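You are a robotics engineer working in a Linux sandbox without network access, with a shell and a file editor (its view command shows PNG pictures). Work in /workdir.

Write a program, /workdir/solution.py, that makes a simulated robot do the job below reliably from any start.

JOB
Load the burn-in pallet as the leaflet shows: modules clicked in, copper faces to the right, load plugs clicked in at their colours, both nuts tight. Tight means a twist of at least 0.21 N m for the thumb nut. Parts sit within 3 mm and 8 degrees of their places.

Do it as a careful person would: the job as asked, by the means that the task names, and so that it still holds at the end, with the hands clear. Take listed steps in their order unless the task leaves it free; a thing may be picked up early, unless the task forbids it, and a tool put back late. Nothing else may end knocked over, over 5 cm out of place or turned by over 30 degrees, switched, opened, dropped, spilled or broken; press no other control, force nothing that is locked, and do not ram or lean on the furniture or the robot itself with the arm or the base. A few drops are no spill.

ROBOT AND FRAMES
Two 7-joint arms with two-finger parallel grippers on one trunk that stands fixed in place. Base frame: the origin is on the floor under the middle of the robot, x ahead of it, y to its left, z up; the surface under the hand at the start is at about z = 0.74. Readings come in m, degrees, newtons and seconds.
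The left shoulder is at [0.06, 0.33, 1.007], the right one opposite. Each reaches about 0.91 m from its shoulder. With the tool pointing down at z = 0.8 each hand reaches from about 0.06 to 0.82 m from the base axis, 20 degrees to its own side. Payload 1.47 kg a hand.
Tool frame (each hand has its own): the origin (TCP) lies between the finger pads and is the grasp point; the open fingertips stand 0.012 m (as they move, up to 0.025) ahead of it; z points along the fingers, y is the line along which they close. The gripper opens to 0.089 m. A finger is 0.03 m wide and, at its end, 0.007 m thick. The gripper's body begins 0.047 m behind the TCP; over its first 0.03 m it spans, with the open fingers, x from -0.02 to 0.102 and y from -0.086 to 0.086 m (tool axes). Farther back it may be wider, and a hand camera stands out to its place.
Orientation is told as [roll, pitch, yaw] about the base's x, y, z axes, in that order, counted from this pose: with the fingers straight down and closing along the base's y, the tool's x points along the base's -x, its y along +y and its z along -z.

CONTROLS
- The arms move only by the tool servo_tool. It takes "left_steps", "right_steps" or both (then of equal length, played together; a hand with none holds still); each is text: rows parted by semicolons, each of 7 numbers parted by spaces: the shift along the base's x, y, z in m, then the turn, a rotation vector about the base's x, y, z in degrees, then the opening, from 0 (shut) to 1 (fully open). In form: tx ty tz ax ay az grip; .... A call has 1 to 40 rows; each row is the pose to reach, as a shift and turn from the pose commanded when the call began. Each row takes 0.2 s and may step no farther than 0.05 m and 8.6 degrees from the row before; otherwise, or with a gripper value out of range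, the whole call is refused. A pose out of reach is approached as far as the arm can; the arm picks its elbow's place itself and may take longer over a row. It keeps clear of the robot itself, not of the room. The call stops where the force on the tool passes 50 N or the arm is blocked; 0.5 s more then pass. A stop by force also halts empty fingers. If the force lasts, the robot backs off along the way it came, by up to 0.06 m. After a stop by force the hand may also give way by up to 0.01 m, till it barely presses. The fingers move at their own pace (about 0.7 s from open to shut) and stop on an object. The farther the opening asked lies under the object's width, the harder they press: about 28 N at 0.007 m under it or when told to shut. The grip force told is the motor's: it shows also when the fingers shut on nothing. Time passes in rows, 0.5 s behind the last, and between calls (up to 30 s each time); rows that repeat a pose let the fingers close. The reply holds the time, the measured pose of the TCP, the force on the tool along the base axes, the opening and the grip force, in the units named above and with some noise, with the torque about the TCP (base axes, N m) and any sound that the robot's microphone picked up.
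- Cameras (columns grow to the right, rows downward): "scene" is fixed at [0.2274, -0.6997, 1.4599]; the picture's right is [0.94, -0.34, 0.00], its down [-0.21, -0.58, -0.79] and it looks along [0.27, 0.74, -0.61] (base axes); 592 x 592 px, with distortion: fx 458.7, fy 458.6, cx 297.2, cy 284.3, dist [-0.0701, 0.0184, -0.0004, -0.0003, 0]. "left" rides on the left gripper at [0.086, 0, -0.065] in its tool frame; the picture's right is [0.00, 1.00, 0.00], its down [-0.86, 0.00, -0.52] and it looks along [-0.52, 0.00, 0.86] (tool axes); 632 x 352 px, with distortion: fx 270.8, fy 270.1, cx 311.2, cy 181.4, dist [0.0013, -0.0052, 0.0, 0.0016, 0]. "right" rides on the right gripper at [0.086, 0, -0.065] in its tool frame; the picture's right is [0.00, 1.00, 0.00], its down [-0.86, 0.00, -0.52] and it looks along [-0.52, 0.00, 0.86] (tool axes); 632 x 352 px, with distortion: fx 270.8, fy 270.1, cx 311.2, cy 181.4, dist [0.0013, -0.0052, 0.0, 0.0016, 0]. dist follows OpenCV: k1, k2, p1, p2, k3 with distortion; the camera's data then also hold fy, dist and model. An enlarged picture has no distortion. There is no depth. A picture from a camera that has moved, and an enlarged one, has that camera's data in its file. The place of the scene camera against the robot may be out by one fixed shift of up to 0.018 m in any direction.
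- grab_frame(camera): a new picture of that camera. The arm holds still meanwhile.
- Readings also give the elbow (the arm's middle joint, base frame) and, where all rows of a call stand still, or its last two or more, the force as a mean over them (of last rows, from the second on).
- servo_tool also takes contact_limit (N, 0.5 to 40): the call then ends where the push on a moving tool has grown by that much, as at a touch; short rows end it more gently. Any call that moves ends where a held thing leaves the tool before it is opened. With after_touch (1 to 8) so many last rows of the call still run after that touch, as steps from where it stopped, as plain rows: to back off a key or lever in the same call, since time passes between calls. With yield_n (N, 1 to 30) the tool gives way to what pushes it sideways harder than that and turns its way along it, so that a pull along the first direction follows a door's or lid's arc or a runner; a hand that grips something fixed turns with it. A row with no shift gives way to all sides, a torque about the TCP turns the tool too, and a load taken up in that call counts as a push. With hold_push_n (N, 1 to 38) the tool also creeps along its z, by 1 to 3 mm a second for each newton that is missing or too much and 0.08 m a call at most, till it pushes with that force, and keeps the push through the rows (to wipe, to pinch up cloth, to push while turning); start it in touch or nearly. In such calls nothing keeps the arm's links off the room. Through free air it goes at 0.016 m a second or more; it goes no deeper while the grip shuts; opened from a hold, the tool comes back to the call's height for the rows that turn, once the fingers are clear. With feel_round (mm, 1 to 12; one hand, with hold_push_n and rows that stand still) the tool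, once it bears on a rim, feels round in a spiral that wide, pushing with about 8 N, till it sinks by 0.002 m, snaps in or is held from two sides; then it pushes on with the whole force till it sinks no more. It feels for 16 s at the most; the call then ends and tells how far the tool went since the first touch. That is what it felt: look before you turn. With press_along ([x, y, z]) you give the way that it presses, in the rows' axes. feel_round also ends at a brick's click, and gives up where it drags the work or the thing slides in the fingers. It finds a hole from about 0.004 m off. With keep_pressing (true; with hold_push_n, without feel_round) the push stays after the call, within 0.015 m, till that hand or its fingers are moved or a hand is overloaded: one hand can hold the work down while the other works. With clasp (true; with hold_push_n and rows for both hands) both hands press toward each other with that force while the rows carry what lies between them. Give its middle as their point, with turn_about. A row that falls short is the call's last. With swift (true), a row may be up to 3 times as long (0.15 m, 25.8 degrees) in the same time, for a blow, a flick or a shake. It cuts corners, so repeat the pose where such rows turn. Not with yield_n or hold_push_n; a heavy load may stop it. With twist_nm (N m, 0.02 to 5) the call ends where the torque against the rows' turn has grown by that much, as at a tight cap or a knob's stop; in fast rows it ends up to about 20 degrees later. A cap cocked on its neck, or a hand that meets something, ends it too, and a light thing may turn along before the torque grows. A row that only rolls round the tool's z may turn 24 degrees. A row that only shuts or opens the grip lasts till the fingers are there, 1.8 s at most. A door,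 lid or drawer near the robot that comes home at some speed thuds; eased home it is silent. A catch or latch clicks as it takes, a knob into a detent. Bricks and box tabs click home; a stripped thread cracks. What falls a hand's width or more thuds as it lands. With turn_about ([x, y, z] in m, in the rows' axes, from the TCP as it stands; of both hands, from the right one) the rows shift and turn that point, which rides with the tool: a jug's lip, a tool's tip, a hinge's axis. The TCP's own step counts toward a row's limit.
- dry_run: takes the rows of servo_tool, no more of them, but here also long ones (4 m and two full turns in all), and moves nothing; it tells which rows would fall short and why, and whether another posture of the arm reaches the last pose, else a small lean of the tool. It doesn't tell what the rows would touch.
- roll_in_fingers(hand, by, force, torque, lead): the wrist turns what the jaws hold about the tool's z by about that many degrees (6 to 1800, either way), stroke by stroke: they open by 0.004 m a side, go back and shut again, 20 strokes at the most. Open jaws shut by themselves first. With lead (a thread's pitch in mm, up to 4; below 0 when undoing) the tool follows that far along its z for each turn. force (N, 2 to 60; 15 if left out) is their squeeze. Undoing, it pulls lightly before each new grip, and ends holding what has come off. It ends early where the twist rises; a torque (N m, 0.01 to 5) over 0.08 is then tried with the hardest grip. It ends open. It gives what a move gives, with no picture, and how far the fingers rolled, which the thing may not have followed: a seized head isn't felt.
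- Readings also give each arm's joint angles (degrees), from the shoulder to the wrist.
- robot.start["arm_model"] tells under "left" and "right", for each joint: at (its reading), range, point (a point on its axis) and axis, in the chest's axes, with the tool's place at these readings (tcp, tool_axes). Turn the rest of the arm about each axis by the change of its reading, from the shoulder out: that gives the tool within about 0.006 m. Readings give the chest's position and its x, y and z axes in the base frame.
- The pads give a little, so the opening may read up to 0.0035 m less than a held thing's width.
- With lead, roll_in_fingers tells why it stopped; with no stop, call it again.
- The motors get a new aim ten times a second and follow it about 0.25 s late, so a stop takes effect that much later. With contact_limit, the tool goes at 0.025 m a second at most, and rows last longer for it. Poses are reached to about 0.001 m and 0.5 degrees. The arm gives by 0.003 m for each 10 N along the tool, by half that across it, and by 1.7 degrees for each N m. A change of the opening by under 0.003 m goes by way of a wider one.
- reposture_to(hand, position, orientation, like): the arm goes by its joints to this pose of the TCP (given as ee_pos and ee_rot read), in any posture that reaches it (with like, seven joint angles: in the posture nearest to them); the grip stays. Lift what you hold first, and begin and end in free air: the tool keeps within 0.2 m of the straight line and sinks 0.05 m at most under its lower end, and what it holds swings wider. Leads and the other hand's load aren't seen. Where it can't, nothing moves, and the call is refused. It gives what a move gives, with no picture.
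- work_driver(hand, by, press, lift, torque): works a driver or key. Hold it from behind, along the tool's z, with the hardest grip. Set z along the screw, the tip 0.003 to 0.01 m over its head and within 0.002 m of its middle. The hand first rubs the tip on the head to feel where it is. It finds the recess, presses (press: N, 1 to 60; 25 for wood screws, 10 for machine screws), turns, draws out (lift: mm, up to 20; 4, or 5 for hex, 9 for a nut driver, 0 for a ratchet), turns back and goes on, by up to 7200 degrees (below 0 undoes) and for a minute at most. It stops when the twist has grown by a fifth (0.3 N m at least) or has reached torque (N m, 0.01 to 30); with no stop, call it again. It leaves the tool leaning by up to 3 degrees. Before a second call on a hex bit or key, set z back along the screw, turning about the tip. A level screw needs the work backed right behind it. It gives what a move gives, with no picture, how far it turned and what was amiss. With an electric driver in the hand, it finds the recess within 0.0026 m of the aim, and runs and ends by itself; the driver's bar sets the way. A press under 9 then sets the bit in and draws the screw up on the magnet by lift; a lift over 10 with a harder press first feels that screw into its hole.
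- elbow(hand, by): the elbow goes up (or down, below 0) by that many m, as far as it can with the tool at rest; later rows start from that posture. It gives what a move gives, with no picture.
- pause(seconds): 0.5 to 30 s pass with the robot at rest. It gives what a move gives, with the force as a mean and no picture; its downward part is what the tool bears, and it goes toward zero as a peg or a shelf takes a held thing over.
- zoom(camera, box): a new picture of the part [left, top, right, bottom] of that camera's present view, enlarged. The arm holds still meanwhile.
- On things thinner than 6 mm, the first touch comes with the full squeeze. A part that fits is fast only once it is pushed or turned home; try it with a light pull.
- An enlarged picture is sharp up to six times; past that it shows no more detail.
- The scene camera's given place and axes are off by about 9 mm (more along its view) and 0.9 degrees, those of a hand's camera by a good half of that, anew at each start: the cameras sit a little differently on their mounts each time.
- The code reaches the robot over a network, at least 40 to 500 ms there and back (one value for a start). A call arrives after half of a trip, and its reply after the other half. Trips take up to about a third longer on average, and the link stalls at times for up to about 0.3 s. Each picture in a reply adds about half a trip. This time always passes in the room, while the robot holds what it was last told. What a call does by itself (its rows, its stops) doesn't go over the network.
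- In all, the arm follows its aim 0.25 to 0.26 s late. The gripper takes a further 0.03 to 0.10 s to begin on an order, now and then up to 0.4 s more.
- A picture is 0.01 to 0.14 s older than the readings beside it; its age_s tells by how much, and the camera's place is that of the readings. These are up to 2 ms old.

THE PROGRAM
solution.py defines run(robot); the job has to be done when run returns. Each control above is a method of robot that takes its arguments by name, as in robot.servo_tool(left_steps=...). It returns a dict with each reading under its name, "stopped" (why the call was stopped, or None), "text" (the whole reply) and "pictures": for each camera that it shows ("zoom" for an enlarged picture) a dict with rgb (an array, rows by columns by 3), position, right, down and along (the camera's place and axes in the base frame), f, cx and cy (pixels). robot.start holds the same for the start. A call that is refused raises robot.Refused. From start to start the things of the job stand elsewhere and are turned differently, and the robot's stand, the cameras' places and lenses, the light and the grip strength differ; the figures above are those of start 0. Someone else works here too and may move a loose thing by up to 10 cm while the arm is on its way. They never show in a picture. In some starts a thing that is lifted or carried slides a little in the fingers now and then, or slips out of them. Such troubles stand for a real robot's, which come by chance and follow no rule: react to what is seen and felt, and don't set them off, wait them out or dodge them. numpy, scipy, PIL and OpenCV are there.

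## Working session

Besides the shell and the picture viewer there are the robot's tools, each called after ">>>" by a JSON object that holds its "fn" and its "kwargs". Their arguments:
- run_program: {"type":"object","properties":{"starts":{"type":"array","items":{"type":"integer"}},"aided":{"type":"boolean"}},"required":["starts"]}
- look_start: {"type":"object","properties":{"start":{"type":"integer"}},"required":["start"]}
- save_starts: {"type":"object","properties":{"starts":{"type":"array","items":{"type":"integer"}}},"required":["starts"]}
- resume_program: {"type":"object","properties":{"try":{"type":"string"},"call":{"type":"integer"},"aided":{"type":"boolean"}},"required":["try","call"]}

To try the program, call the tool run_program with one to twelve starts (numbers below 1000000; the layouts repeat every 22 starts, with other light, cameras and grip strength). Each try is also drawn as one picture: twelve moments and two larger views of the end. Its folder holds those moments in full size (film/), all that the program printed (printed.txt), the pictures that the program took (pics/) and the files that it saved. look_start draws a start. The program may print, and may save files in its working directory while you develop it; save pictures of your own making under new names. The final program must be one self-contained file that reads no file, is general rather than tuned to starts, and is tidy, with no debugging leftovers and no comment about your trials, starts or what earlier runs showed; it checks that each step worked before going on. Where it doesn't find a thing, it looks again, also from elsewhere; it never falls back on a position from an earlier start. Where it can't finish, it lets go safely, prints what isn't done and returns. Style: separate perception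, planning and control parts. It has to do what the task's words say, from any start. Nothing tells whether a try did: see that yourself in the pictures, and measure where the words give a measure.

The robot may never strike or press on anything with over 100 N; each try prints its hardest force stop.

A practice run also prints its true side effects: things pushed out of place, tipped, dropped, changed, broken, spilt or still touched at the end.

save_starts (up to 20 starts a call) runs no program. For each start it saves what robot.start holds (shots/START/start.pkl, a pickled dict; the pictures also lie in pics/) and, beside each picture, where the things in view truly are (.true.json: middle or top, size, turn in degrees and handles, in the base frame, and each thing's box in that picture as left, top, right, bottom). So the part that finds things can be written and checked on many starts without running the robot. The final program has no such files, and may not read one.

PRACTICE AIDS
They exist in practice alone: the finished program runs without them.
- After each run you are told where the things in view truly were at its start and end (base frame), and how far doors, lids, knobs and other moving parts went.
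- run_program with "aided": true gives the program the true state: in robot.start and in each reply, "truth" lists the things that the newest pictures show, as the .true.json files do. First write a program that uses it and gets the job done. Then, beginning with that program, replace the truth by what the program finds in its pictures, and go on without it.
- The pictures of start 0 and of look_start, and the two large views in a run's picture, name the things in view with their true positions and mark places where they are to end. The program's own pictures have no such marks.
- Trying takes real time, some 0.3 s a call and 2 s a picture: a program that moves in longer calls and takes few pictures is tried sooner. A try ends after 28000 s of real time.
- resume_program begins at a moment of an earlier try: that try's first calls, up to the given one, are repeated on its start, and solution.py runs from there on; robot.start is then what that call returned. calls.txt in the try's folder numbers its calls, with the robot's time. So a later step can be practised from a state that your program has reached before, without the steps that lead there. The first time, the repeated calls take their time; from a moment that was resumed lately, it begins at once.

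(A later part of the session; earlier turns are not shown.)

```bash
cd /workdir; ls; ls src dev; wc -l src/*.py; cat src/35_hunt.py
```

```text
data
dev
old
pics
runs
shots
solution.py
src
start0
dev:
__pycache__
ba.py
build.py
cal22.py
d.py
ed.py
fit_leaf.py
fit_pallet.py
fit_parts.py
h1.py
h2.py
h3.py
h4.py
h5.py
h6.py
harness.py
kintest.py
load.py
m22.pkl
maps.py
o1.py
o2.py
p1.py
p2.py
p3.py
pairs.py
q1.py
q2.py
q3.py
q4.py
q5.py
q6.py
q7.py
q8.py
r.py
shapes_dev.py
sheet.py
sheet2.py
survey_run.py
t1.py
t2.py
t3.py
t4.py
t5.py
t6.py
t7.py
u1.py
u2.py
u3.py
u4.py
u5.py
u6.py
u7.py
u8.py
v1.py
v2.py
v3.py
v4.py
v5.py
xlib.py

src:
00_header.py
10_geometry.py
20_shapes.py
21_things.py
22_kinds.py
23_fittings.py
30_views.py
32_fit.py
34_detect.py
35_hunt.py
36_bench.py
38_held.py
40_kinematics.py
42_grasps.py
44_plans.py
46_routes.py
50_arm.py
52_mover.py
54_scout.py
56_handler.py
58_job.py
    17 src/00_header.py
   117 src/10_geometry.py
   101 src/20_shapes.py
   158 src/21_things.py
    91 src/22_kinds.py
    33 src/23_fittings.py
   168 src/30_views.py
   124 src/32_fit.py
   205 src/34_detect.py
   123 src/35_hunt.py
   240 src/36_bench.py
    57 src/38_held.py
   109 src/40_kinematics.py
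   120 src/42_grasps.py
   302 src/44_plans.py
    77 src/46_routes.py
   163 src/50_arm.py
   115 src/52_mover.py
   120 src/54_scout.py
   250 src/56_handler.py
    97 src/58_job.py
  2787 total
# =============================================================================
# Perception: finding a part that has landed in any pose
# =============================================================================

SIGHTS = unit([point for point in grid(range(-4, 5), repeat=3) if np.abs(point).max() == 4])
QUARTER_TURNS = Rotation.create_group("O").as_matrix()
FIRST_TRIALS = 24000
EDGE_BINS = 16
# How far from its place an edge still counts (px), the poses kept, the changes tried on each, and their size (mm).
HUNT_ROUNDS = ((9, 400, 16, 6), (9, 300, 16, 5), (8, 200, 20, 4), (7, 160, 24, 4), (6, 140, 24, 3), (5, 120, 24, 3),
               (4, 80, 32, 2.5), (4, 60, 32, 2), (3, 50, 40, 1.5), (3, 40, 40, 1), (2, 32, 40, 1), (2, 32, 40, 0.6))


def thinned(values, count):
    return values[np.linspace(0, len(values) - 1, count).astype(int)]


@lru_cache
def aspects_of(kind):
    """What shows of a part along each line of sight: edge points, tangents, spots (about its middle) and their tones."""
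    aspects = []
    for eye in kind.middle + SIGHTS * (0.2 + 2 * kind.shape.radius):
        points, tangents, _, _, faint = kind.shape.edges_from(eye)
        spots, tones = kind.shape.spots_from(eye)
        if not len(spots):
            spots, tones = kind.middle[None], kind.shape.tones[:1]
        aspects.append((thinned(points[~faint] - kind.middle, 40), thinned(tangents[~faint], 40), thinned(spots - kind.middle, 12),
                        np.searchsorted(np.unique(kind.shape.tones), thinned(tones, 12))))
    return [np.array(column) for column in zip(*aspects)]


def distances_to(masks, shown):
    """For each pixel the distance to each of some masks; not a number where the view shows nothing."""
    distances = np.dstack([cv2.distanceTransform(np.uint8(~(mask & shown)), cv2.DIST_L2, 3) for mask in masks])
    return np.where(shown[..., None], distances, np.nan)


class Hunt:
    """Tries a great many poses of a part on some views, and improves the best of them round by round.

    The part has to lie between two reliefs: clear of the lower one, and in touch with the upper one.
    Poses are kept as arrays of rotations and middles.
    """

    def __init__(self, kind, colour, views, lower, upper, floor):
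        self.kind, self.views, self.reliefs, self.floor = kind, views, (lower, upper), floor
        self.random, self.to_tones, self.to_edges = np.random.default_rng(0), [], []
        bins = np.exp(2j * np.pi * np.arange(EDGE_BINS) / EDGE_BINS)
        for view in views:
            shown, hsv = np.pad(~view.fingers[2:-2, 2:-2], 2), view.hsv
            self.to_tones.append(distances_to([has_tone(hsv, own_tone(tone, colour)) for tone in np.unique(kind.shape.tones)], shown))
            edges, directions = view.edge_pixels, edge_directions(view.smooth)
            self.to_edges.append(distances_to([edges & (np.abs(np.angle(directions / way)) < 0.6) for way in bins], shown))

    def tinted_points(self, chart):
        """Points over a chart, clear of the known things, that have the part's colours from all sides."""
        places = chart.points().reshape(-1, 2)
        points = np.vstack([np.insert(places, 2, self.floor + height, axis=1) for height in np.arange(0.005, 0.13, 0.006)])
        lower, upper = (FINE_CHART.lookup(relief, points) + self.floor for relief in self.reliefs)
        points = points[(points[:, 2] > lower + 0.002) & (points[:, 2] < upper + 0.05)]
        distances = np.array([view.lookup(to_tones.min(axis=2), points) for view, to_tones in zip(self.views, self.to_tones)])
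        return points[(distances < 1).sum(axis=0) - 2 * (distances >= 1).sum(axis=0) >= 2]

    def scores(self, R, middles, reach):
        """How near the edges and colours of each pose lie to those of the views."""
        total, turned = 0.0, R.transpose(0, 2, 1)
        for view, to_edges, to_tones in zip(self.views, self.to_edges, self.to_tones):
            sights = (np.einsum("kij,ki->kj", R, view.pose.p - middles) @ SIGHTS.T).argmax(axis=1)
            points, tangents, spots, tones = (column[sights] for column in aspects_of(self.kind))
            points, spots = points @ turned + middles[:, None], spots @ turned + middles[:, None]
            bins = np.int32(np.round(np.angle(view.across(points, tangents @ turned)) / np.pi * EDGE_BINS)) % EDGE_BINS
            for distances in (to_edges[(*view.cells(points), bins)], to_tones[(*view.cells(spots), tones)]):
                total += np.nan_to_num(np.maximum(1 - distances / reach, 0), nan=0.5).mean(axis=1)
        return total

    def grounded(self, R, middles):
        """The middles of poses, raised or lowered until the part lies between the reliefs."""
        outline = thinned(self.kind.shape.edges[:, :3], 40) - self.kind.middle
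        points = np.vstack([outline, outline[::4] / 3]) @ R.transpose(0, 2, 1) + middles[:, None]
        least, most = ((FINE_CHART.lookup(relief, points) + self.floor - points[..., 2]).max(axis=1) for relief in self.reliefs)
        return middles + np.clip(0.0, least - MM, most + MM)[:, None] * Z_AXIS

    def changed(self, R, middles, size):
        """Each pose after a random change: a shift, and a turn about the vertical, any turn, or a quarter turn."""
        count, radii = len(R), np.linalg.norm(np.cross(self.kind.corners[:, None] - self.kind.middle, np.eye(3)), axis=2).max(axis=0)
        turns = self.random.normal(size=(count, 3)) * size / radii
        way = self.random.random(count)[:, None]
        turns = np.where(way < 0.35, R[:, 2] * self.random.normal(size=(count, 1)) * size / radii.max(), turns)
        quarters = np.where(way[..., None] > 0.85, self.random.choice(QUARTER_TURNS, count), np.eye(3))
        R = R @ Rotation.from_rotvec(turns).as_matrix() @ quarters
        return R, self.grounded(R, middles + self.random.normal(size=(count, 3)) * size * 0.7)

    def best(self, scores, middles, count):
        """The best poses, with room left for those at other places."""
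        order = np.argsort(-scores)
        places = np.unique(np.round(middles[order, :2] / 0.04), axis=0, return_inverse=True)[1].ravel()
        ranks = np.zeros(len(order))
        for place in range(places.max() + 1):
            ranks[places == place] = np.arange((places == place).sum())
        return order[ranks < count / 4][:count]

    def likely_poses(self, chart):
        seeds = self.tinted_points(chart)
        if not len(seeds):
            return []
        yaws = Rotation.from_rotvec(np.outer(self.random.uniform(0, 2 * np.pi, FIRST_TRIALS // 2), Z_AXIS)).as_matrix()
        R = np.vstack([yaws @ self.random.choice(self.kind.rests, len(yaws)), Rotation.random(len(yaws), self.random).as_matrix()])
        middles = self.grounded(R, self.random.choice(seeds, len(R)) + self.random.normal(size=(len(R), 3)) * 0.003)
        scores = self.scores(R, middles, HUNT_ROUNDS[0][0])
        for reach, count, changes, size in HUNT_ROUNDS:
            kept = self.best(scores, middles, count)
            trials = self.changed(np.repeat(R[kept], changes, axis=0), np.repeat(middles[kept], changes, axis=0), size * MM)
            trials[0][::changes], trials[1][::changes] = R[kept], middles[kept]
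            scores = self.scores(*trials, reach)
            kept = scores.reshape(-1, changes).argmax(axis=1) + np.arange(0, len(scores), changes)
            R, middles, scores = trials[0][kept], trials[1][kept], scores[kept]
        return [Pose(middles[k] - R[k] @ self.kind.middle, R[k]) for k in self.best(scores, middles, 16)]


def fit_freely(kind, pose, views, covers):
    """The nearby pose, turned and shifted in any way, that best fits the pictures."""
    spin = 0 if kind.is_round else 4
    return fit_shape(kind.shape, pose, views, slack((0.003,) * 3, (4, 4, spin), pose.R), (3, 2, 1.5, 1, 1), covers)
```

```bash
cd /workdir; cat src/54_scout.py; cat dev/v5.py; cat dev/r.py
```

```text
# =============================================================================
# Control: looking
# =============================================================================

WELL_CALIBRATED, WORTH_A_LOOK, HUNT_CAUTION = 0.6, 0.45, 0.07
LOOK_DISTANCE, LOOK_REACH, CLOSE_REACH = 0.26, 0.17, 0.04


class Scout:
    """Takes the cameras round and keeps the state of the bench true."""

    def __init__(self, mover):
        self.mover, self.variants = mover, itertools.count()

    @property
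    def bench(self):
        return self.mover.bench

    def sweep(self, hand):
        arm, views = self.mover.use(hand), []
        arm.opening = 0.0
        for pose in sweep_poses(hand):
            arm.follow(swing_path(hand, arm.target, arm.joints[6], pose) + [pose, pose])
            views.append(arm.look())
        return views

    def survey(self):
        """Find the pallet, calibrate both cameras on it, and find all else."""
        for _ in range(3):
            sweeps = {hand: self.sweep(hand) for hand in SHOULDER}
            for views in sweeps.values():
                balance_white(views)
            views = sum(sweeps.values(), [])
            pallet, close_views = self.calibrate(sweeps, guess_pallet(views, ROUGH_FLOOR))
            if pallet:
                self.mover.bench = Bench(pallet, read_labels(pallet, views + close_views))
                self.bench.map_surface(views)
                self.bench.search(views)
                self.bench.map_clutter(views)
                return
        raise Stuck("the pallet was not found")

    def calibrate(self, sweeps, guesses):
        """The pallet's pose and the views taken of it, once both cameras agree on it."""
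        fits, views = {}, []
        for hand in reversed(sweeps):
            self.mover.use(hand).camera.shift[:] = 0.0
            close = [self.mover.look_from(pose) for pose in calibration_poses(hand, guesses[0])]
            fits[hand], support = calibrate(guesses, close, sweeps[hand])
            if support < WELL_CALIBRATED:
                return None, []
            guesses, views = [fits[hand]], views + close
        if farthest_move(PALLET, *fits.values()) > 0.005:
            return None, []
        pallet = Pose.toward(*fits.values(), 0.5)
        for hand, fit in fits.items():
            self.mover.arms[hand].camera.shift[:] = pallet.p - fit.p
        return pallet, views

    def look_round(self, point, count=3):
        """Views of a point from several sides, by the hand that holds a load or else the nearer one."""
        mover = self.mover
        if not mover.load:
            distances = {hand: np.linalg.norm(point - SHOULDER[hand]) - 0.08 * (arm is mover.arm)
                         for hand, arm in mover.arms.items()}
            mover.use(min(distances, key=distances.get)).opening = 0.0
        point = np.array([*point[:2], self.bench.floor + 0.02])
        poses = viewpoints(mover.arm.hand, point, LOOK_DISTANCE, count, next(self.variants), *mover.surroundings())
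        return [mover.look_from(pose) for pose in poses]

    def refresh(self, point, kind):
        """Look again at all that lies round a point, and hunt there for the missing parts of a kind."""
        views = self.look_round(point)
        if not self.bench.follow_pallet(views):
            self.find_pallet()
        self.bench.update(views, point[:2] - LOOK_REACH, point[:2] + LOOK_REACH)
        for colour in self.bench.lacking(kind):
            likeness, guess = self.bench.hunt(kind, colour, views, point, LOOK_REACH)
            if likeness > WORTH_A_LOOK:
                self.follow_up(guess, views)

    def follow_up(self, guess, views):
        """Look at a guess from more sides, and take the part in if it is there."""
        views = self.look_round(guess.middle) + self.bench.views_of(guess.middle, views, 2)
        likeness, thing = self.bench.hunt(guess.kind, guess.colour, views, guess.middle, CLOSE_REACH)
        if likeness > guess.kind.sure + HUNT_CAUTION:
            self.bench.take_in(thing, views)

    def find_pallet(self):
        for _ in range(2):
            if self.bench.find_pallet(self.look_round(self.bench.pallet.middle)):
                return
        raise Stuck("the pallet was not found again")

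    def searches(self, kind, colour):
        """Search for a part step by step: all over the bench, at the best guesses, and wherever something may hide it."""
        views = sum((self.sweep(hand) for hand in SHOULDER), [])
        yield self.bench.update(views, *AREA)
        for guess in self.bench.hunt_everywhere(kind, colour, views)[:4]:
            yield self.follow_up(guess, views)
        halves = [self.bench.pallet.pose(side * 0.085 * X_AXIS) for side in SIDES]
        for spot in halves + self.bench.unknown_spots(LOOK_REACH * 0.7):
            yield self.refresh(spot, kind)

    def find(self, kind, colour):
        """Search until one more part of a kind and colour is known."""
        lacking = self.bench.lacking(kind).count(colour)
        for _ in itertools.chain(self.searches(kind, colour), self.searches(kind, colour)):
            if self.bench.lacking(kind).count(colour) < lacking:
                return
        raise Stuck(f"a {Thing(kind, Pose(), colour)} was not found")

    def sight(self, thing, views):
        """Refit a thing to views."""
        if not self.bench.confirm(thing, views, shift=0.008, degrees=8.0):
            raise Mishap(f"the {thing} is not where it was", thing.middle)

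    def sees(self, thing):
        """Whether a thing shows where it is believed to be, from here or else from other sides."""
        return self.bench.shows(thing, [self.mover.arm.look()]) or self.bench.shows(thing, self.look_round(thing.middle))
from r import *
def crop(v,p,half=45,z=3):
    (x,y),_=v.project(np.array(p)); 
    if not(0<=x<632 and 0<=y<352): return np.zeros((2*half*z,2*half*z,3),np.uint8)
    im=cv2.copyMakeBorder(v.rgb,half,half,half,half,cv2.BORDER_CONSTANT); x,y=int(x),int(y)
    return cv2.resize(im[y:y+2*half,x:x+2*half],None,fx=z,fy=z,interpolation=cv2.INTER_CUBIC)
if __name__=='__main__':
    T=Try(sys.argv[1]); ns=eval(sys.argv[2])
    if len(sys.argv)>3: save([crop(T.view(n),eval(sys.argv[3])) for n in ns],min(len(ns),5))
    else: save([T.view(n).rgb for n in ns],2)
"""Offline access to a try's recorded calls (development)."""
from d import *
import glob,json,os
from PIL import Image
class Try:
    def __init__(s,name):
        s.dir=glob.glob('/workdir/runs/%s'%name)[0]; s.calls={}
        f=open(s.dir+'/replies.pkl','rb')
        try:
            while True: n,name,kw,r=pickle.load(f); s.calls[n]=(name,kw,r)
        except (EOFError,pickle.UnpicklingError): pass
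        s.states=sorted(int(p.split('_')[-1][:-4]) for p in glob.glob(s.dir+'/state_*.pkl'))
    def state(s,n):
        k=max([k for k in s.states if k<=n] or s.states[:1]); return pickle.load(open(s.dir+'/state_%d.pkl'%k,'rb'))
    def bench(s,n):
        D=s.state(n);th=D['things'];B=Bench(Pose(*th[0][1:3]),D['sockets']);B.floor=D['floor']
        B.surface=np.unpackbits(D['surface'])[:B.surface.size].reshape(B.surface.shape)>0
        B.leaflets,B.clutter=np.float32(D['leaflets'])/500,np.float32(D['clutter'])/500
        things=[Thing(KINDS[name],Pose(p,R),c) for name,p,R,c,h in th[1:]];B.things+=things
        for t,e in zip(things,th[1:]): t.holder=B.of_kind(KINDS[e[4]])[0] if e[4] else None
        return B
    def view(s,n):
        hand=s.calls[n][1]['camera'];d=s.state(n)['arms'][hand]
        files=sorted(glob.glob(s.dir+'/pics/*_zoom.json'),key=lambda p:int(os.path.basename(p).split('_')[0]));zs=[k for k in s.calls if s.calls[k][0]=='zoom']
        p=files[zs.index(n)+len(files)-len(zs) if zs[0]>10 else zs.index(n)];pic=json.load(open(p));pic['rgb']=np.array(Image.open(p[:-4]+'png').convert('RGB'))
        k=max(k for k in s.calls if k<n and s.calls[k][0]!='zoom')
        return View(pic,Camera(Pose(*d['mount']),d['shift'],d['gains']),s.calls[k][2][hand+'_gripper_width'])
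    def truth(s,n): return s.calls[n][2].get('truth')
def save(ims,cols=2,name='/tmp/m.png'):
    h=max(i.shape[0] for i in ims);w=max(i.shape[1] for i in ims);rows=-(-len(ims)//cols)
    out=np.zeros((h*rows,w*cols,3),np.uint8)
    for k,i in enumerate(ims): out[k//cols*h:k//cols*h+i.shape[0],k%cols*w:k%cols*w+i.shape[1]]=i
    Image.fromarray(out).save(name)
```

```bash
cd /workdir; cat src/00_header.py src/10_geometry.py src/20_shapes.py src/21_things.py
```

```text
"""Load the burn-in pallet as its leaflet shows.

The hand cameras survey the bench and are calibrated on the pallet. Every part is then found by
its edges, carried with a grasp that is checked for reach and clearance, measured again in the
fingers, and put in its place: modules, heat sinks, load plugs, sleeves, locking bar, thumb nuts.

The file has five parts: geometry, models, perception, planning, control.
"""
import itertools
from dataclasses import dataclass, field, replace
from functools import cached_property, lru_cache

import cv2
import numpy as np
from scipy import fft, ndimage
from scipy.optimize import linear_sum_assignment
from scipy.spatial.transform import Rotation
# =============================================================================
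# Geometry
# =============================================================================

X_AXIS, Y_AXIS, Z_AXIS = np.eye(3)
MM = 1e-3


def unit(v):
    v = np.asarray(v, float)
    return v / np.maximum(np.linalg.norm(v, axis=-1, keepdims=True), 1e-12)


def dot(a, b):
    return np.einsum("...i,...i->...", a, b)


def ring(count):
    """Level unit vectors all the way round."""
    angles = 2 * np.pi * np.arange(count) / count
    return np.column_stack([np.cos(angles), np.sin(angles), np.zeros(count)])


def corners_of(low, high):
    return np.array(list(itertools.product(*zip(low, high))), float)


def turn(axis, degrees):
    """Rotation matrix about an axis."""
    return Rotation.from_rotvec(unit(axis) * np.radians(degrees)).as_matrix()


def rotation_vector(matrix):
    return Rotation.from_matrix(matrix).as_rotvec(degrees=True)


def wrap(degrees):
    return (degrees + 180.0) % 360.0 - 180.0


class Pose:
    """A rigid transform: rotation R, then shift p."""

    def __init__(self, p=(0.0, 0.0, 0.0), R=None):
        self.p = np.array(p, float)
        self.R = np.eye(3) if R is None else np.array(R, float)

    def __mul__(self, other):
        return Pose(self.R @ other.p + self.p, self.R @ other.R)

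    def __call__(self, points):
        return np.asarray(points, float) @ self.R.T + self.p

    def inverse(self):
        return Pose(-self.R.T @ self.p, self.R.T)

    def shifted(self, shift):
        return Pose(self.p + shift, self.R)

    def raised(self, height):
        return self.shifted(height * Z_AXIS)

    def turned(self, rotation, about=None):
        """This pose after a rotation in the parent frame about a point (its own origin by default)."""
        about = self.p if about is None else about
        return Pose(about + rotation @ (self.p - about), rotation @ self.R)

    def nudged(self, twist):
        """This pose after a small shift and turn (radians) about its origin, in the parent frame."""
        return self.turned(Rotation.from_rotvec(twist[3:]).as_matrix()).shifted(twist[:3])

    def toward(self, other, share):
        """The pose that lies a share of the way to another."""
        twist = np.hstack([other.p - self.p, np.radians(rotation_vector(other.R @ self.R.T))])
        return self.nudged(share * twist)

    def gap(self, other):
        """Distance and angle in degrees to another pose."""
        return np.linalg.norm(self.p - other.p), np.linalg.norm(rotation_vector(other.R @ self.R.T))

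    @property
    def yaw(self):
        return np.degrees(np.arctan2(self.R[1, 0], self.R[0, 0]))


def flat_pose(x, y, z, yaw=0.0):
    return Pose((x, y, z), turn(Z_AXIS, yaw))


def evenly_spaced(path, shift, degrees):
    """Poses along a path, after its first, no farther apart than a shift and a turn; corners are kept."""
    poses = []
    for a, b in zip(path, path[1:]):
        distance, angle = a.gap(b)
        count = max(1, int(np.ceil(max(distance / shift, angle / degrees) - 1e-6)))
        poses += [a.toward(b, (k + 1) / count) for k in range(count)]
    return poses


def nearest_on(path, point):
    """The pose along a path that lies nearest to a point."""
    shares = [np.clip(dot(point - a.p, b.p - a.p) / max(dot(b.p - a.p, b.p - a.p), 1e-12), 0, 1) for a, b in zip(path, path[1:])]
    return min(map(Pose.toward, path, path[1:], shares), key=lambda pose: np.linalg.norm(pose.p - point))


def first_hits(starts, rays, boxes):
    """The share of each ray at which it enters one of some axis-aligned boxes (low and high corners), else infinity."""
    enter, leave = np.zeros((len(boxes), len(rays))), np.ones((len(boxes), len(rays)))
    for k in range(3 if len(boxes) else 0):
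        slope = 1.0 / np.where(np.abs(rays[:, k]) < 1e-9, 1e-9, rays[:, k])
        a, b = (boxes[:, 0, k, None] - starts[..., k]) * slope, (boxes[:, 1, k, None] - starts[..., k]) * slope
        enter, leave = np.maximum(enter, np.minimum(a, b)), np.minimum(leave, np.maximum(a, b))
    return np.where(enter < leave, enter, np.inf).min(axis=0, initial=np.inf)


def hidden_by_boxes(points, eye, boxes):
    return first_hits(points, eye - points, boxes) < np.inf
# =============================================================================
# Models: how things look, and the room they take
# =============================================================================

BRIGHTER, DARKER = 1, -1


class Shape:
    """What a thing looks like: solid boxes, points along its edges, and spots of known colour.

    Sizes are given in mm and kept in m. Each edge point has a tangent, a direction across the
    edge, the normals of the two faces that meet there, a rounding radius, and a contrast: whether
    it gets brighter or darker across the edge, or 0 if that depends on the light. Faint edges help
    a fit where they show, and are not missed where they don't.
    """

    def __init__(self, spacing):
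        self.spacing, self.creases = spacing, True
        self.edges, self.solids, self.spots, self.tones = [], [], [], []

    def _add(self, points, tangents, across, face_a, face_b, contrast, radius=0.0, faint=False):
        n = len(points)
        vectors = [np.broadcast_to(v, (n, 3)) for v in (np.asarray(points) * MM, tangents, across, face_a, face_b)]
        self.edges.append(np.hstack(vectors + [np.tile((contrast, radius * MM, faint), (n, 1))]))

    def line(self, a, b, across, face_a, face_b=None, contrast=0, radius=0.0):
        a, b = np.array(a, float), np.array(b, float)
        n = max(1, round(np.linalg.norm(b - a) / self.spacing))
        points = a + np.outer((np.arange(n) + 0.5) / n, b - a)
        self._add(points, unit(b - a), across, face_a, face_a if face_b is None else face_b, contrast, radius)

    def trace(self, points, tangents, across, face):
        self._add(points, tangents, across, face, face, 0)

    def rectangle(self, centre, half_x, half_y, contrast=0):
        """The outline of a patch that faces up."""
        u, v = half_x * X_AXIS, half_y * Y_AXIS
        for out, along in ((u, v), (-u, v), (v, u), (-v, u)):
            self.line(centre + out - along, centre + out + along, unit(out), Z_AXIS, contrast=contrast)

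    def circle(self, centre, radius, face=Z_AXIS, contrast=0, rim=False, faint=False):
        """A level disc or hole, or with rim the edge of a cylinder's end."""
        out = ring(max(8, int(2 * np.pi * radius / self.spacing)))
        self._add(centre + radius * out, np.cross(face, out), out, face, out if rim else face, contrast, faint=faint)

    def rod(self, x, y, low, high, radius, contrast=0):
        """The two outlines of an upright cylinder's side."""
        for side in (1, -1):
            self.line((x, y, low), (x, y, high), np.zeros(3), np.zeros(3), contrast=contrast, radius=side * radius)

    def solid(self, a, b):
        self.solids.append((np.minimum(a, b) * MM + 0.15 * MM, np.maximum(a, b) * MM - 0.15 * MM))

    def round_solid(self, radius, low, high):
        for x, y, _ in ring(16)[1:4] * radius:
            self.solid((-x, -y, low), (x, y, high))

    def box(self, low, high, radius, creases=True):
        """A solid box with rounded edges; without creases they show only as outlines."""
        self.creases = creases
        self.solid(np.add(low, 0.6 * radius), np.subtract(high, 0.6 * radius))
        ends = np.array([np.add(low, radius), np.subtract(high, radius)], float)
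        for (i, j), side_i, side_j in itertools.product(((0, 1), (1, 2), (2, 0)), (0, 1), (0, 1)):
            face_i, face_j = np.eye(3)[i] * (2 * side_i - 1), np.eye(3)[j] * (2 * side_j - 1)
            a, b = ends.copy()
            a[i] = b[i] = ends[side_i, i]
            a[j] = b[j] = ends[side_j, j]
            self.line(a, b, unit(face_i + face_j), face_i, face_j, radius=radius)

    def paint(self, tone, faces, points):
        points = np.array(list(points), float)
        self.spots.append(np.hstack([points * MM, np.broadcast_to(faces, points.shape)]))
        self.tones += [tone] * len(points)

    def finish(self):
        self.edges, self.spots = np.vstack(self.edges), np.vstack(self.spots or [np.zeros((0, 6))])
        self.solids, self.tones = np.array(self.solids), np.array(self.tones)
        self.radius = np.linalg.norm(self.edges[:, :3], axis=1).max(initial=0.0)
        return self

    def edges_from(self, eye):
        """The edge points that an eye (in the shape's frame) sees: points, tangents, across, contrast, faint."""
        points, tangents, across, face_a, face_b = np.split(self.edges[:, :15], 5, axis=1)
        contrast, radius, faint = self.edges[:, 15:].T
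        sight = unit(eye - points)
        a, b = dot(sight, face_a), dot(sight, face_b)
        is_rod, is_crease = ~face_a.any(axis=1), (np.minimum(a, b) > 0) & (dot(face_a, face_b) < 0.5) & (contrast == 0)
        outline = unit(np.cross(tangents, sight))
        outline *= np.sign(np.where(is_rod, radius, dot(outline, across)))[:, None]
        across = np.where(((radius != 0) & ~is_crease)[:, None], outline, across)
        points = points + np.abs(radius)[:, None] * across
        keep = (is_rod | (np.maximum(a, b) > 0.15)) & (np.abs(dot(sight, tangents)) < 0.96)
        keep &= ~is_crease | (self.creases & (np.minimum(a, b) > 0.15))
        keep[keep] = ~hidden_by_boxes(points[keep], eye, self.solids)
        return points[keep], tangents[keep], across[keep], contrast[keep], (is_crease | (faint > 0))[keep]

    def spots_from(self, eye):
        """The coloured spots that an eye sees well, and their tones."""
        points, faces = np.split(self.spots, 2, axis=1)
        keep = (dot(unit(eye - points), faces) > 0.25) & ~hidden_by_boxes(points, eye, self.solids)
        return points[keep], self.tones[keep]
SIDES = (-1, 1)
COLOURS = ("blue", "red", "orange", "yellow", "white")
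SLOT_X, STUD_X, ROW_Y, SOCKET_Y, LABEL_Y = (-104, -52, 0, 52, 104), (-150, 150), 25, -58, -76
BOARD_TOP, STUD_TOP, PIN_X = 14, 106, (-9.5, 9.5)
RACK_Y, RACK_TOP = (-76, -38, 0, 38, 76), 21
MODULE_CLIP = np.array([(8.6, 33, 42), (8.6, 37, 42), (8.6, 41, 42), (8.4, 42.8, 42), (6.5, 42.8, 42), (4.5, 42.8, 42)]) * MM
grid = itertools.product


def pallet_shape():
    shape = Shape(3.0)
    shape.solid((-170, -85, 0), (170, 85, BOARD_TOP))
    shape.rectangle((0, 0, BOARD_TOP), 168.8, 83.9)
    shape.paint("green", Z_AXIS, grid((-135, 135), (-60, -30, 0, 60), [BOARD_TOP]))
    for x, y in grid((-160, 160), (-75, 75)):
        shape.circle((x, y, 14.9), 2.8, contrast=DARKER)
    for x in STUD_X:
        shape.rod(x, ROW_Y, 24, 84, 3.85)
        shape.circle((x, ROW_Y, STUD_TOP), 3.0)
    for x in SLOT_X:
        shape.solid((x - 18, SOCKET_Y - 10, BOARD_TOP), (x + 18, SOCKET_Y + 10, 29.7))
        shape.rectangle((x, SOCKET_Y, 29.7), 18.0, 10.0)
        shape.rectangle((x, LABEL_Y, BOARD_TOP), 18.15, 6.15)
        for pin in PIN_X:
            shape.circle((x + pin, SOCKET_Y, 29.7), 2.15, contrast=BRIGHTER)
        for side in SIDES:
            floor, end = x + side * 13.6, ROW_Y + side * 48.9
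            shape.line((floor, ROW_Y - 20, 17.5), (floor, ROW_Y + 20, 17.5), side * X_AXIS, Z_AXIS, contrast=DARKER)
            shape.line((x - 12, end, 33.7), (x + 12, end, 33.7), side * Y_AXIS, Z_AXIS, contrast=DARKER)
            shape.solid((x - 13.9, end, BOARD_TOP), (x + 13.9, end - side * 3, 33.7))
            for out in SIDES:
                wall, start = x + out * 13.9, ROW_Y + side * 21
                shape.line((wall, start, 33.7), (wall, end, 33.7), out * X_AXIS, Z_AXIS, contrast=DARKER)
                shape.solid((wall, start, BOARD_TOP), (wall - out * 3, end, 33.7))
    return shape.finish()


def rack_shape():
    shape = Shape(3.0)
    shape.solid((-20, -92, 0), (20, 92, RACK_TOP))
    shape.rectangle((0, 0, RACK_TOP), 20, 92, DARKER)
    shape.paint("plug", Z_AXIS, grid((-17, 17), (-88, -57, -19, 19, 57, 88), [RACK_TOP]))
    for x, y in grid(PIN_X, RACK_Y):
        shape.circle((x, y, RACK_TOP), 3.0, contrast=BRIGHTER, faint=True)
    return shape.finish()


def module_shape():
    shape = Shape(2.5)
    shape.box((-10, -45, 0), (10, 45, 42), radius=1.0, creases=False)
    shape.line((-7.6, -41, 42), (-7.6, 41, 42), -X_AXIS, Z_AXIS, contrast=DARKER)
    shape.line((7.6, -41, 42), (7.6, 30, 42), X_AXIS, Z_AXIS, contrast=DARKER)
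    shape.line((-7.6, -41.2, 42), (7.6, -41.2, 42), -Y_AXIS, Z_AXIS, contrast=DARKER)
    shape.line((-7.6, 41.2, 42), (3, 41.2, 42), Y_AXIS, Z_AXIS, contrast=DARKER)
    shape.line((10, -44, 36), (10, 30, 36), Z_AXIS, X_AXIS)
    shape.line((10, 31, 8), (10, 31, 35), Y_AXIS, X_AXIS, contrast=BRIGHTER)
    shape.line((10, 32, 7), (10, 44, 7), -Z_AXIS, X_AXIS, contrast=DARKER)
    shape.line((10, 41.5, 12), (10, 41.5, 38), Y_AXIS, X_AXIS, contrast=BRIGHTER)
    shape.paint("grey", Z_AXIS, grid((-5.5, 5.5), (-37, 6, 12), [42]))
    shape.paint("copper", X_AXIS, grid([10], (-30, -15, 0, 15), (14, 28)))
    shape.paint("black", -X_AXIS, grid([-10], (-34, -30, 30, 34), (14, 28)))
    shape.paint("black", -Z_AXIS, grid((-5.5, 3), (-37, 0, 37), [0]))
    for side in SIDES:
        shape.paint("black", side * Y_AXIS, grid([-2], [side * 45], (14, 28)))
    return shape.finish()


def sink_shape():
    shape = Shape(2.5)
    shape.solid((-13, -20, 34), (13, 20, 38))
    for side in SIDES:
        shape.solid((side * 10.8, -20, 0), (side * 13, 20, 38))
        shape.line((-10.8, side * 20.4, 34), (10.8, side * 20.4, 34), -Z_AXIS, side * Y_AXIS)
        for end in SIDES:
            x, y, inner, face = side * 19, end * 20.4, side * 10.8, end * Y_AXIS
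            shape.line((x, y, 0), (x, y, 54), side * X_AXIS, face, side * X_AXIS)
            shape.line((inner, y, 3), (inner, y, 34), -side * X_AXIS, face)
            shape.line((inner, y, 0), (x, y, 0), -Z_AXIS, face, -Z_AXIS)
            shape.paint("metal", face, grid([side * 15], [y], (8, 26, 44)))
            shape.paint("metal", side * X_AXIS, grid([x], [end * 9.75], (8, 26, 44)))
            shape.paint("metal", Z_AXIS, [(side * 10, end * 9.75, 54)])
            shape.paint("metal", -Z_AXIS, [(side * 12, end * 9.75, 0)])
        shape.line((side * 10.8, -20, 0), (side * 10.8, 20, 0), -side * X_AXIS, -Z_AXIS)
    for y in 6.5 * np.arange(-3, 4):
        shape.solid((-19, y - 0.9, 38), (19, y + 0.9, 54))
        for side in SIDES:
            x, flank = side * 19, y + side * 0.9
            shape.solid((side * 13, y - 0.9, 0), (x, y + 0.9, 38))
            shape.line((-19, flank, 54), (19, flank, 54), side * Y_AXIS, Z_AXIS, side * Y_AXIS, DARKER)
            shape.line((x, y - 0.9, 54), (x, y + 0.9, 54), side * X_AXIS, Z_AXIS)
    return shape.finish()


def plug_shape():
    shape = Shape(2.0)
    shape.box((-16, -8, 0), (16, 8, 28), radius=1.5)
    shape.paint("plug", Z_AXIS, grid((-10, -3, 3, 10), (-3, 3), [28]))
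    for side in SIDES:
        shape.paint("plug", side * Y_AXIS, grid((-11, -4, 4, 11), [side * 8], (4, 9)))
        shape.paint("plug", side * X_AXIS, grid([side * 16], [0], (8, 20)))
    for x in PIN_X:
        shape.rod(x, 0, -12, 0, 1.8)
        shape.solid((x - 1.2, -1.2, -13), (x + 1.2, 1.2, 0))
        shape.line((x - 0.5, 0, -14), (x + 0.5, 0, -14), -Z_AXIS, Y_AXIS, -Y_AXIS)
    return shape.finish()


def sleeve_shape():
    shape = Shape(2.0)
    shape.rod(0, 0, 1, 65, 11.0, BRIGHTER)
    shape.round_solid(10.9, 0, 66)
    for z, face in ((0, -Z_AXIS), (66, Z_AXIS)):
        shape.circle((0, 0, z), 11.0, face, rim=True)
        shape.circle((0, 0, z), 4.8, face, BRIGHTER, faint=True)
        shape.paint("black", face, ring(8) * 8 + (0, 0, z))
    for z in (12, 33, 54):
        shape.paint("black", ring(8), ring(8) * 11 + (0, 0, z))
    return shape.finish()


def nut_shape():
    shape = Shape(2.0)
    shape.rod(0, 0, 7, 17, 15.0)
    shape.solid((-7, -7, 0), (7, 7, 6))
    shape.round_solid(14.5, 6, 18)
    shape.circle((0, 0, 18), 14.6, rim=True)
    shape.circle((0, 0, 18), 4.4, contrast=BRIGHTER)
    shape.circle((0, 0, 6), 14.6, -Z_AXIS)
    shape.circle((0, 0, 0), 4.4, -Z_AXIS)
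    shape.paint("metal", -Z_AXIS, ring(8) * 12.5 + (0, 0, 6))
    shape.paint("grey", Z_AXIS, ring(8) * 9.5 + (0, 0, 18))
    return shape.finish()


def bar_shape():
    shape = Shape(4.0)
    shape.box((-165, -14, 0), (165, 14, 12), radius=0.5)
    for z, face in ((0, -Z_AXIS), (12, Z_AXIS)):
        shape.paint("blue", face, grid(np.linspace(-135, 135, 10), [0], [z]))
        for x in STUD_X:
            shape.circle((x, 0, z), 4.5, face)
    for side in SIDES:
        shape.paint("blue", side * Y_AXIS, grid(np.linspace(-135, 135, 4), [side * 14], [6]))
    return shape.finish()


def fingertip(width):
    """How far the fingertips stand ahead of the TCP at an opening."""
    return 0.012 + np.sqrt(0.055 ** 2 - (width / 2 - 0.009) ** 2) - 0.04204


def finger_boxes(width):
    """Pads, ribs, pivots and links of both fingers in the tool frame."""
    pieces = [(15.5, 0, 7, -39, 0), (8, 7, 13.5, -40, -9), (14, 5, 19, -52, -38),
              (7, 12, 30, -60, -45), (7, 24, 42, -68, -52), (7, 36, 57, -77, -60)]
    boxes = np.array([((-x, inner, back), (x, outer, front)) for x, inner, outer, back, front in pieces]) * MM
    boxes += (0, width / 2, fingertip(width))
    return np.vstack([boxes, np.sort(boxes * (1, -1, 1), axis=1)])
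```

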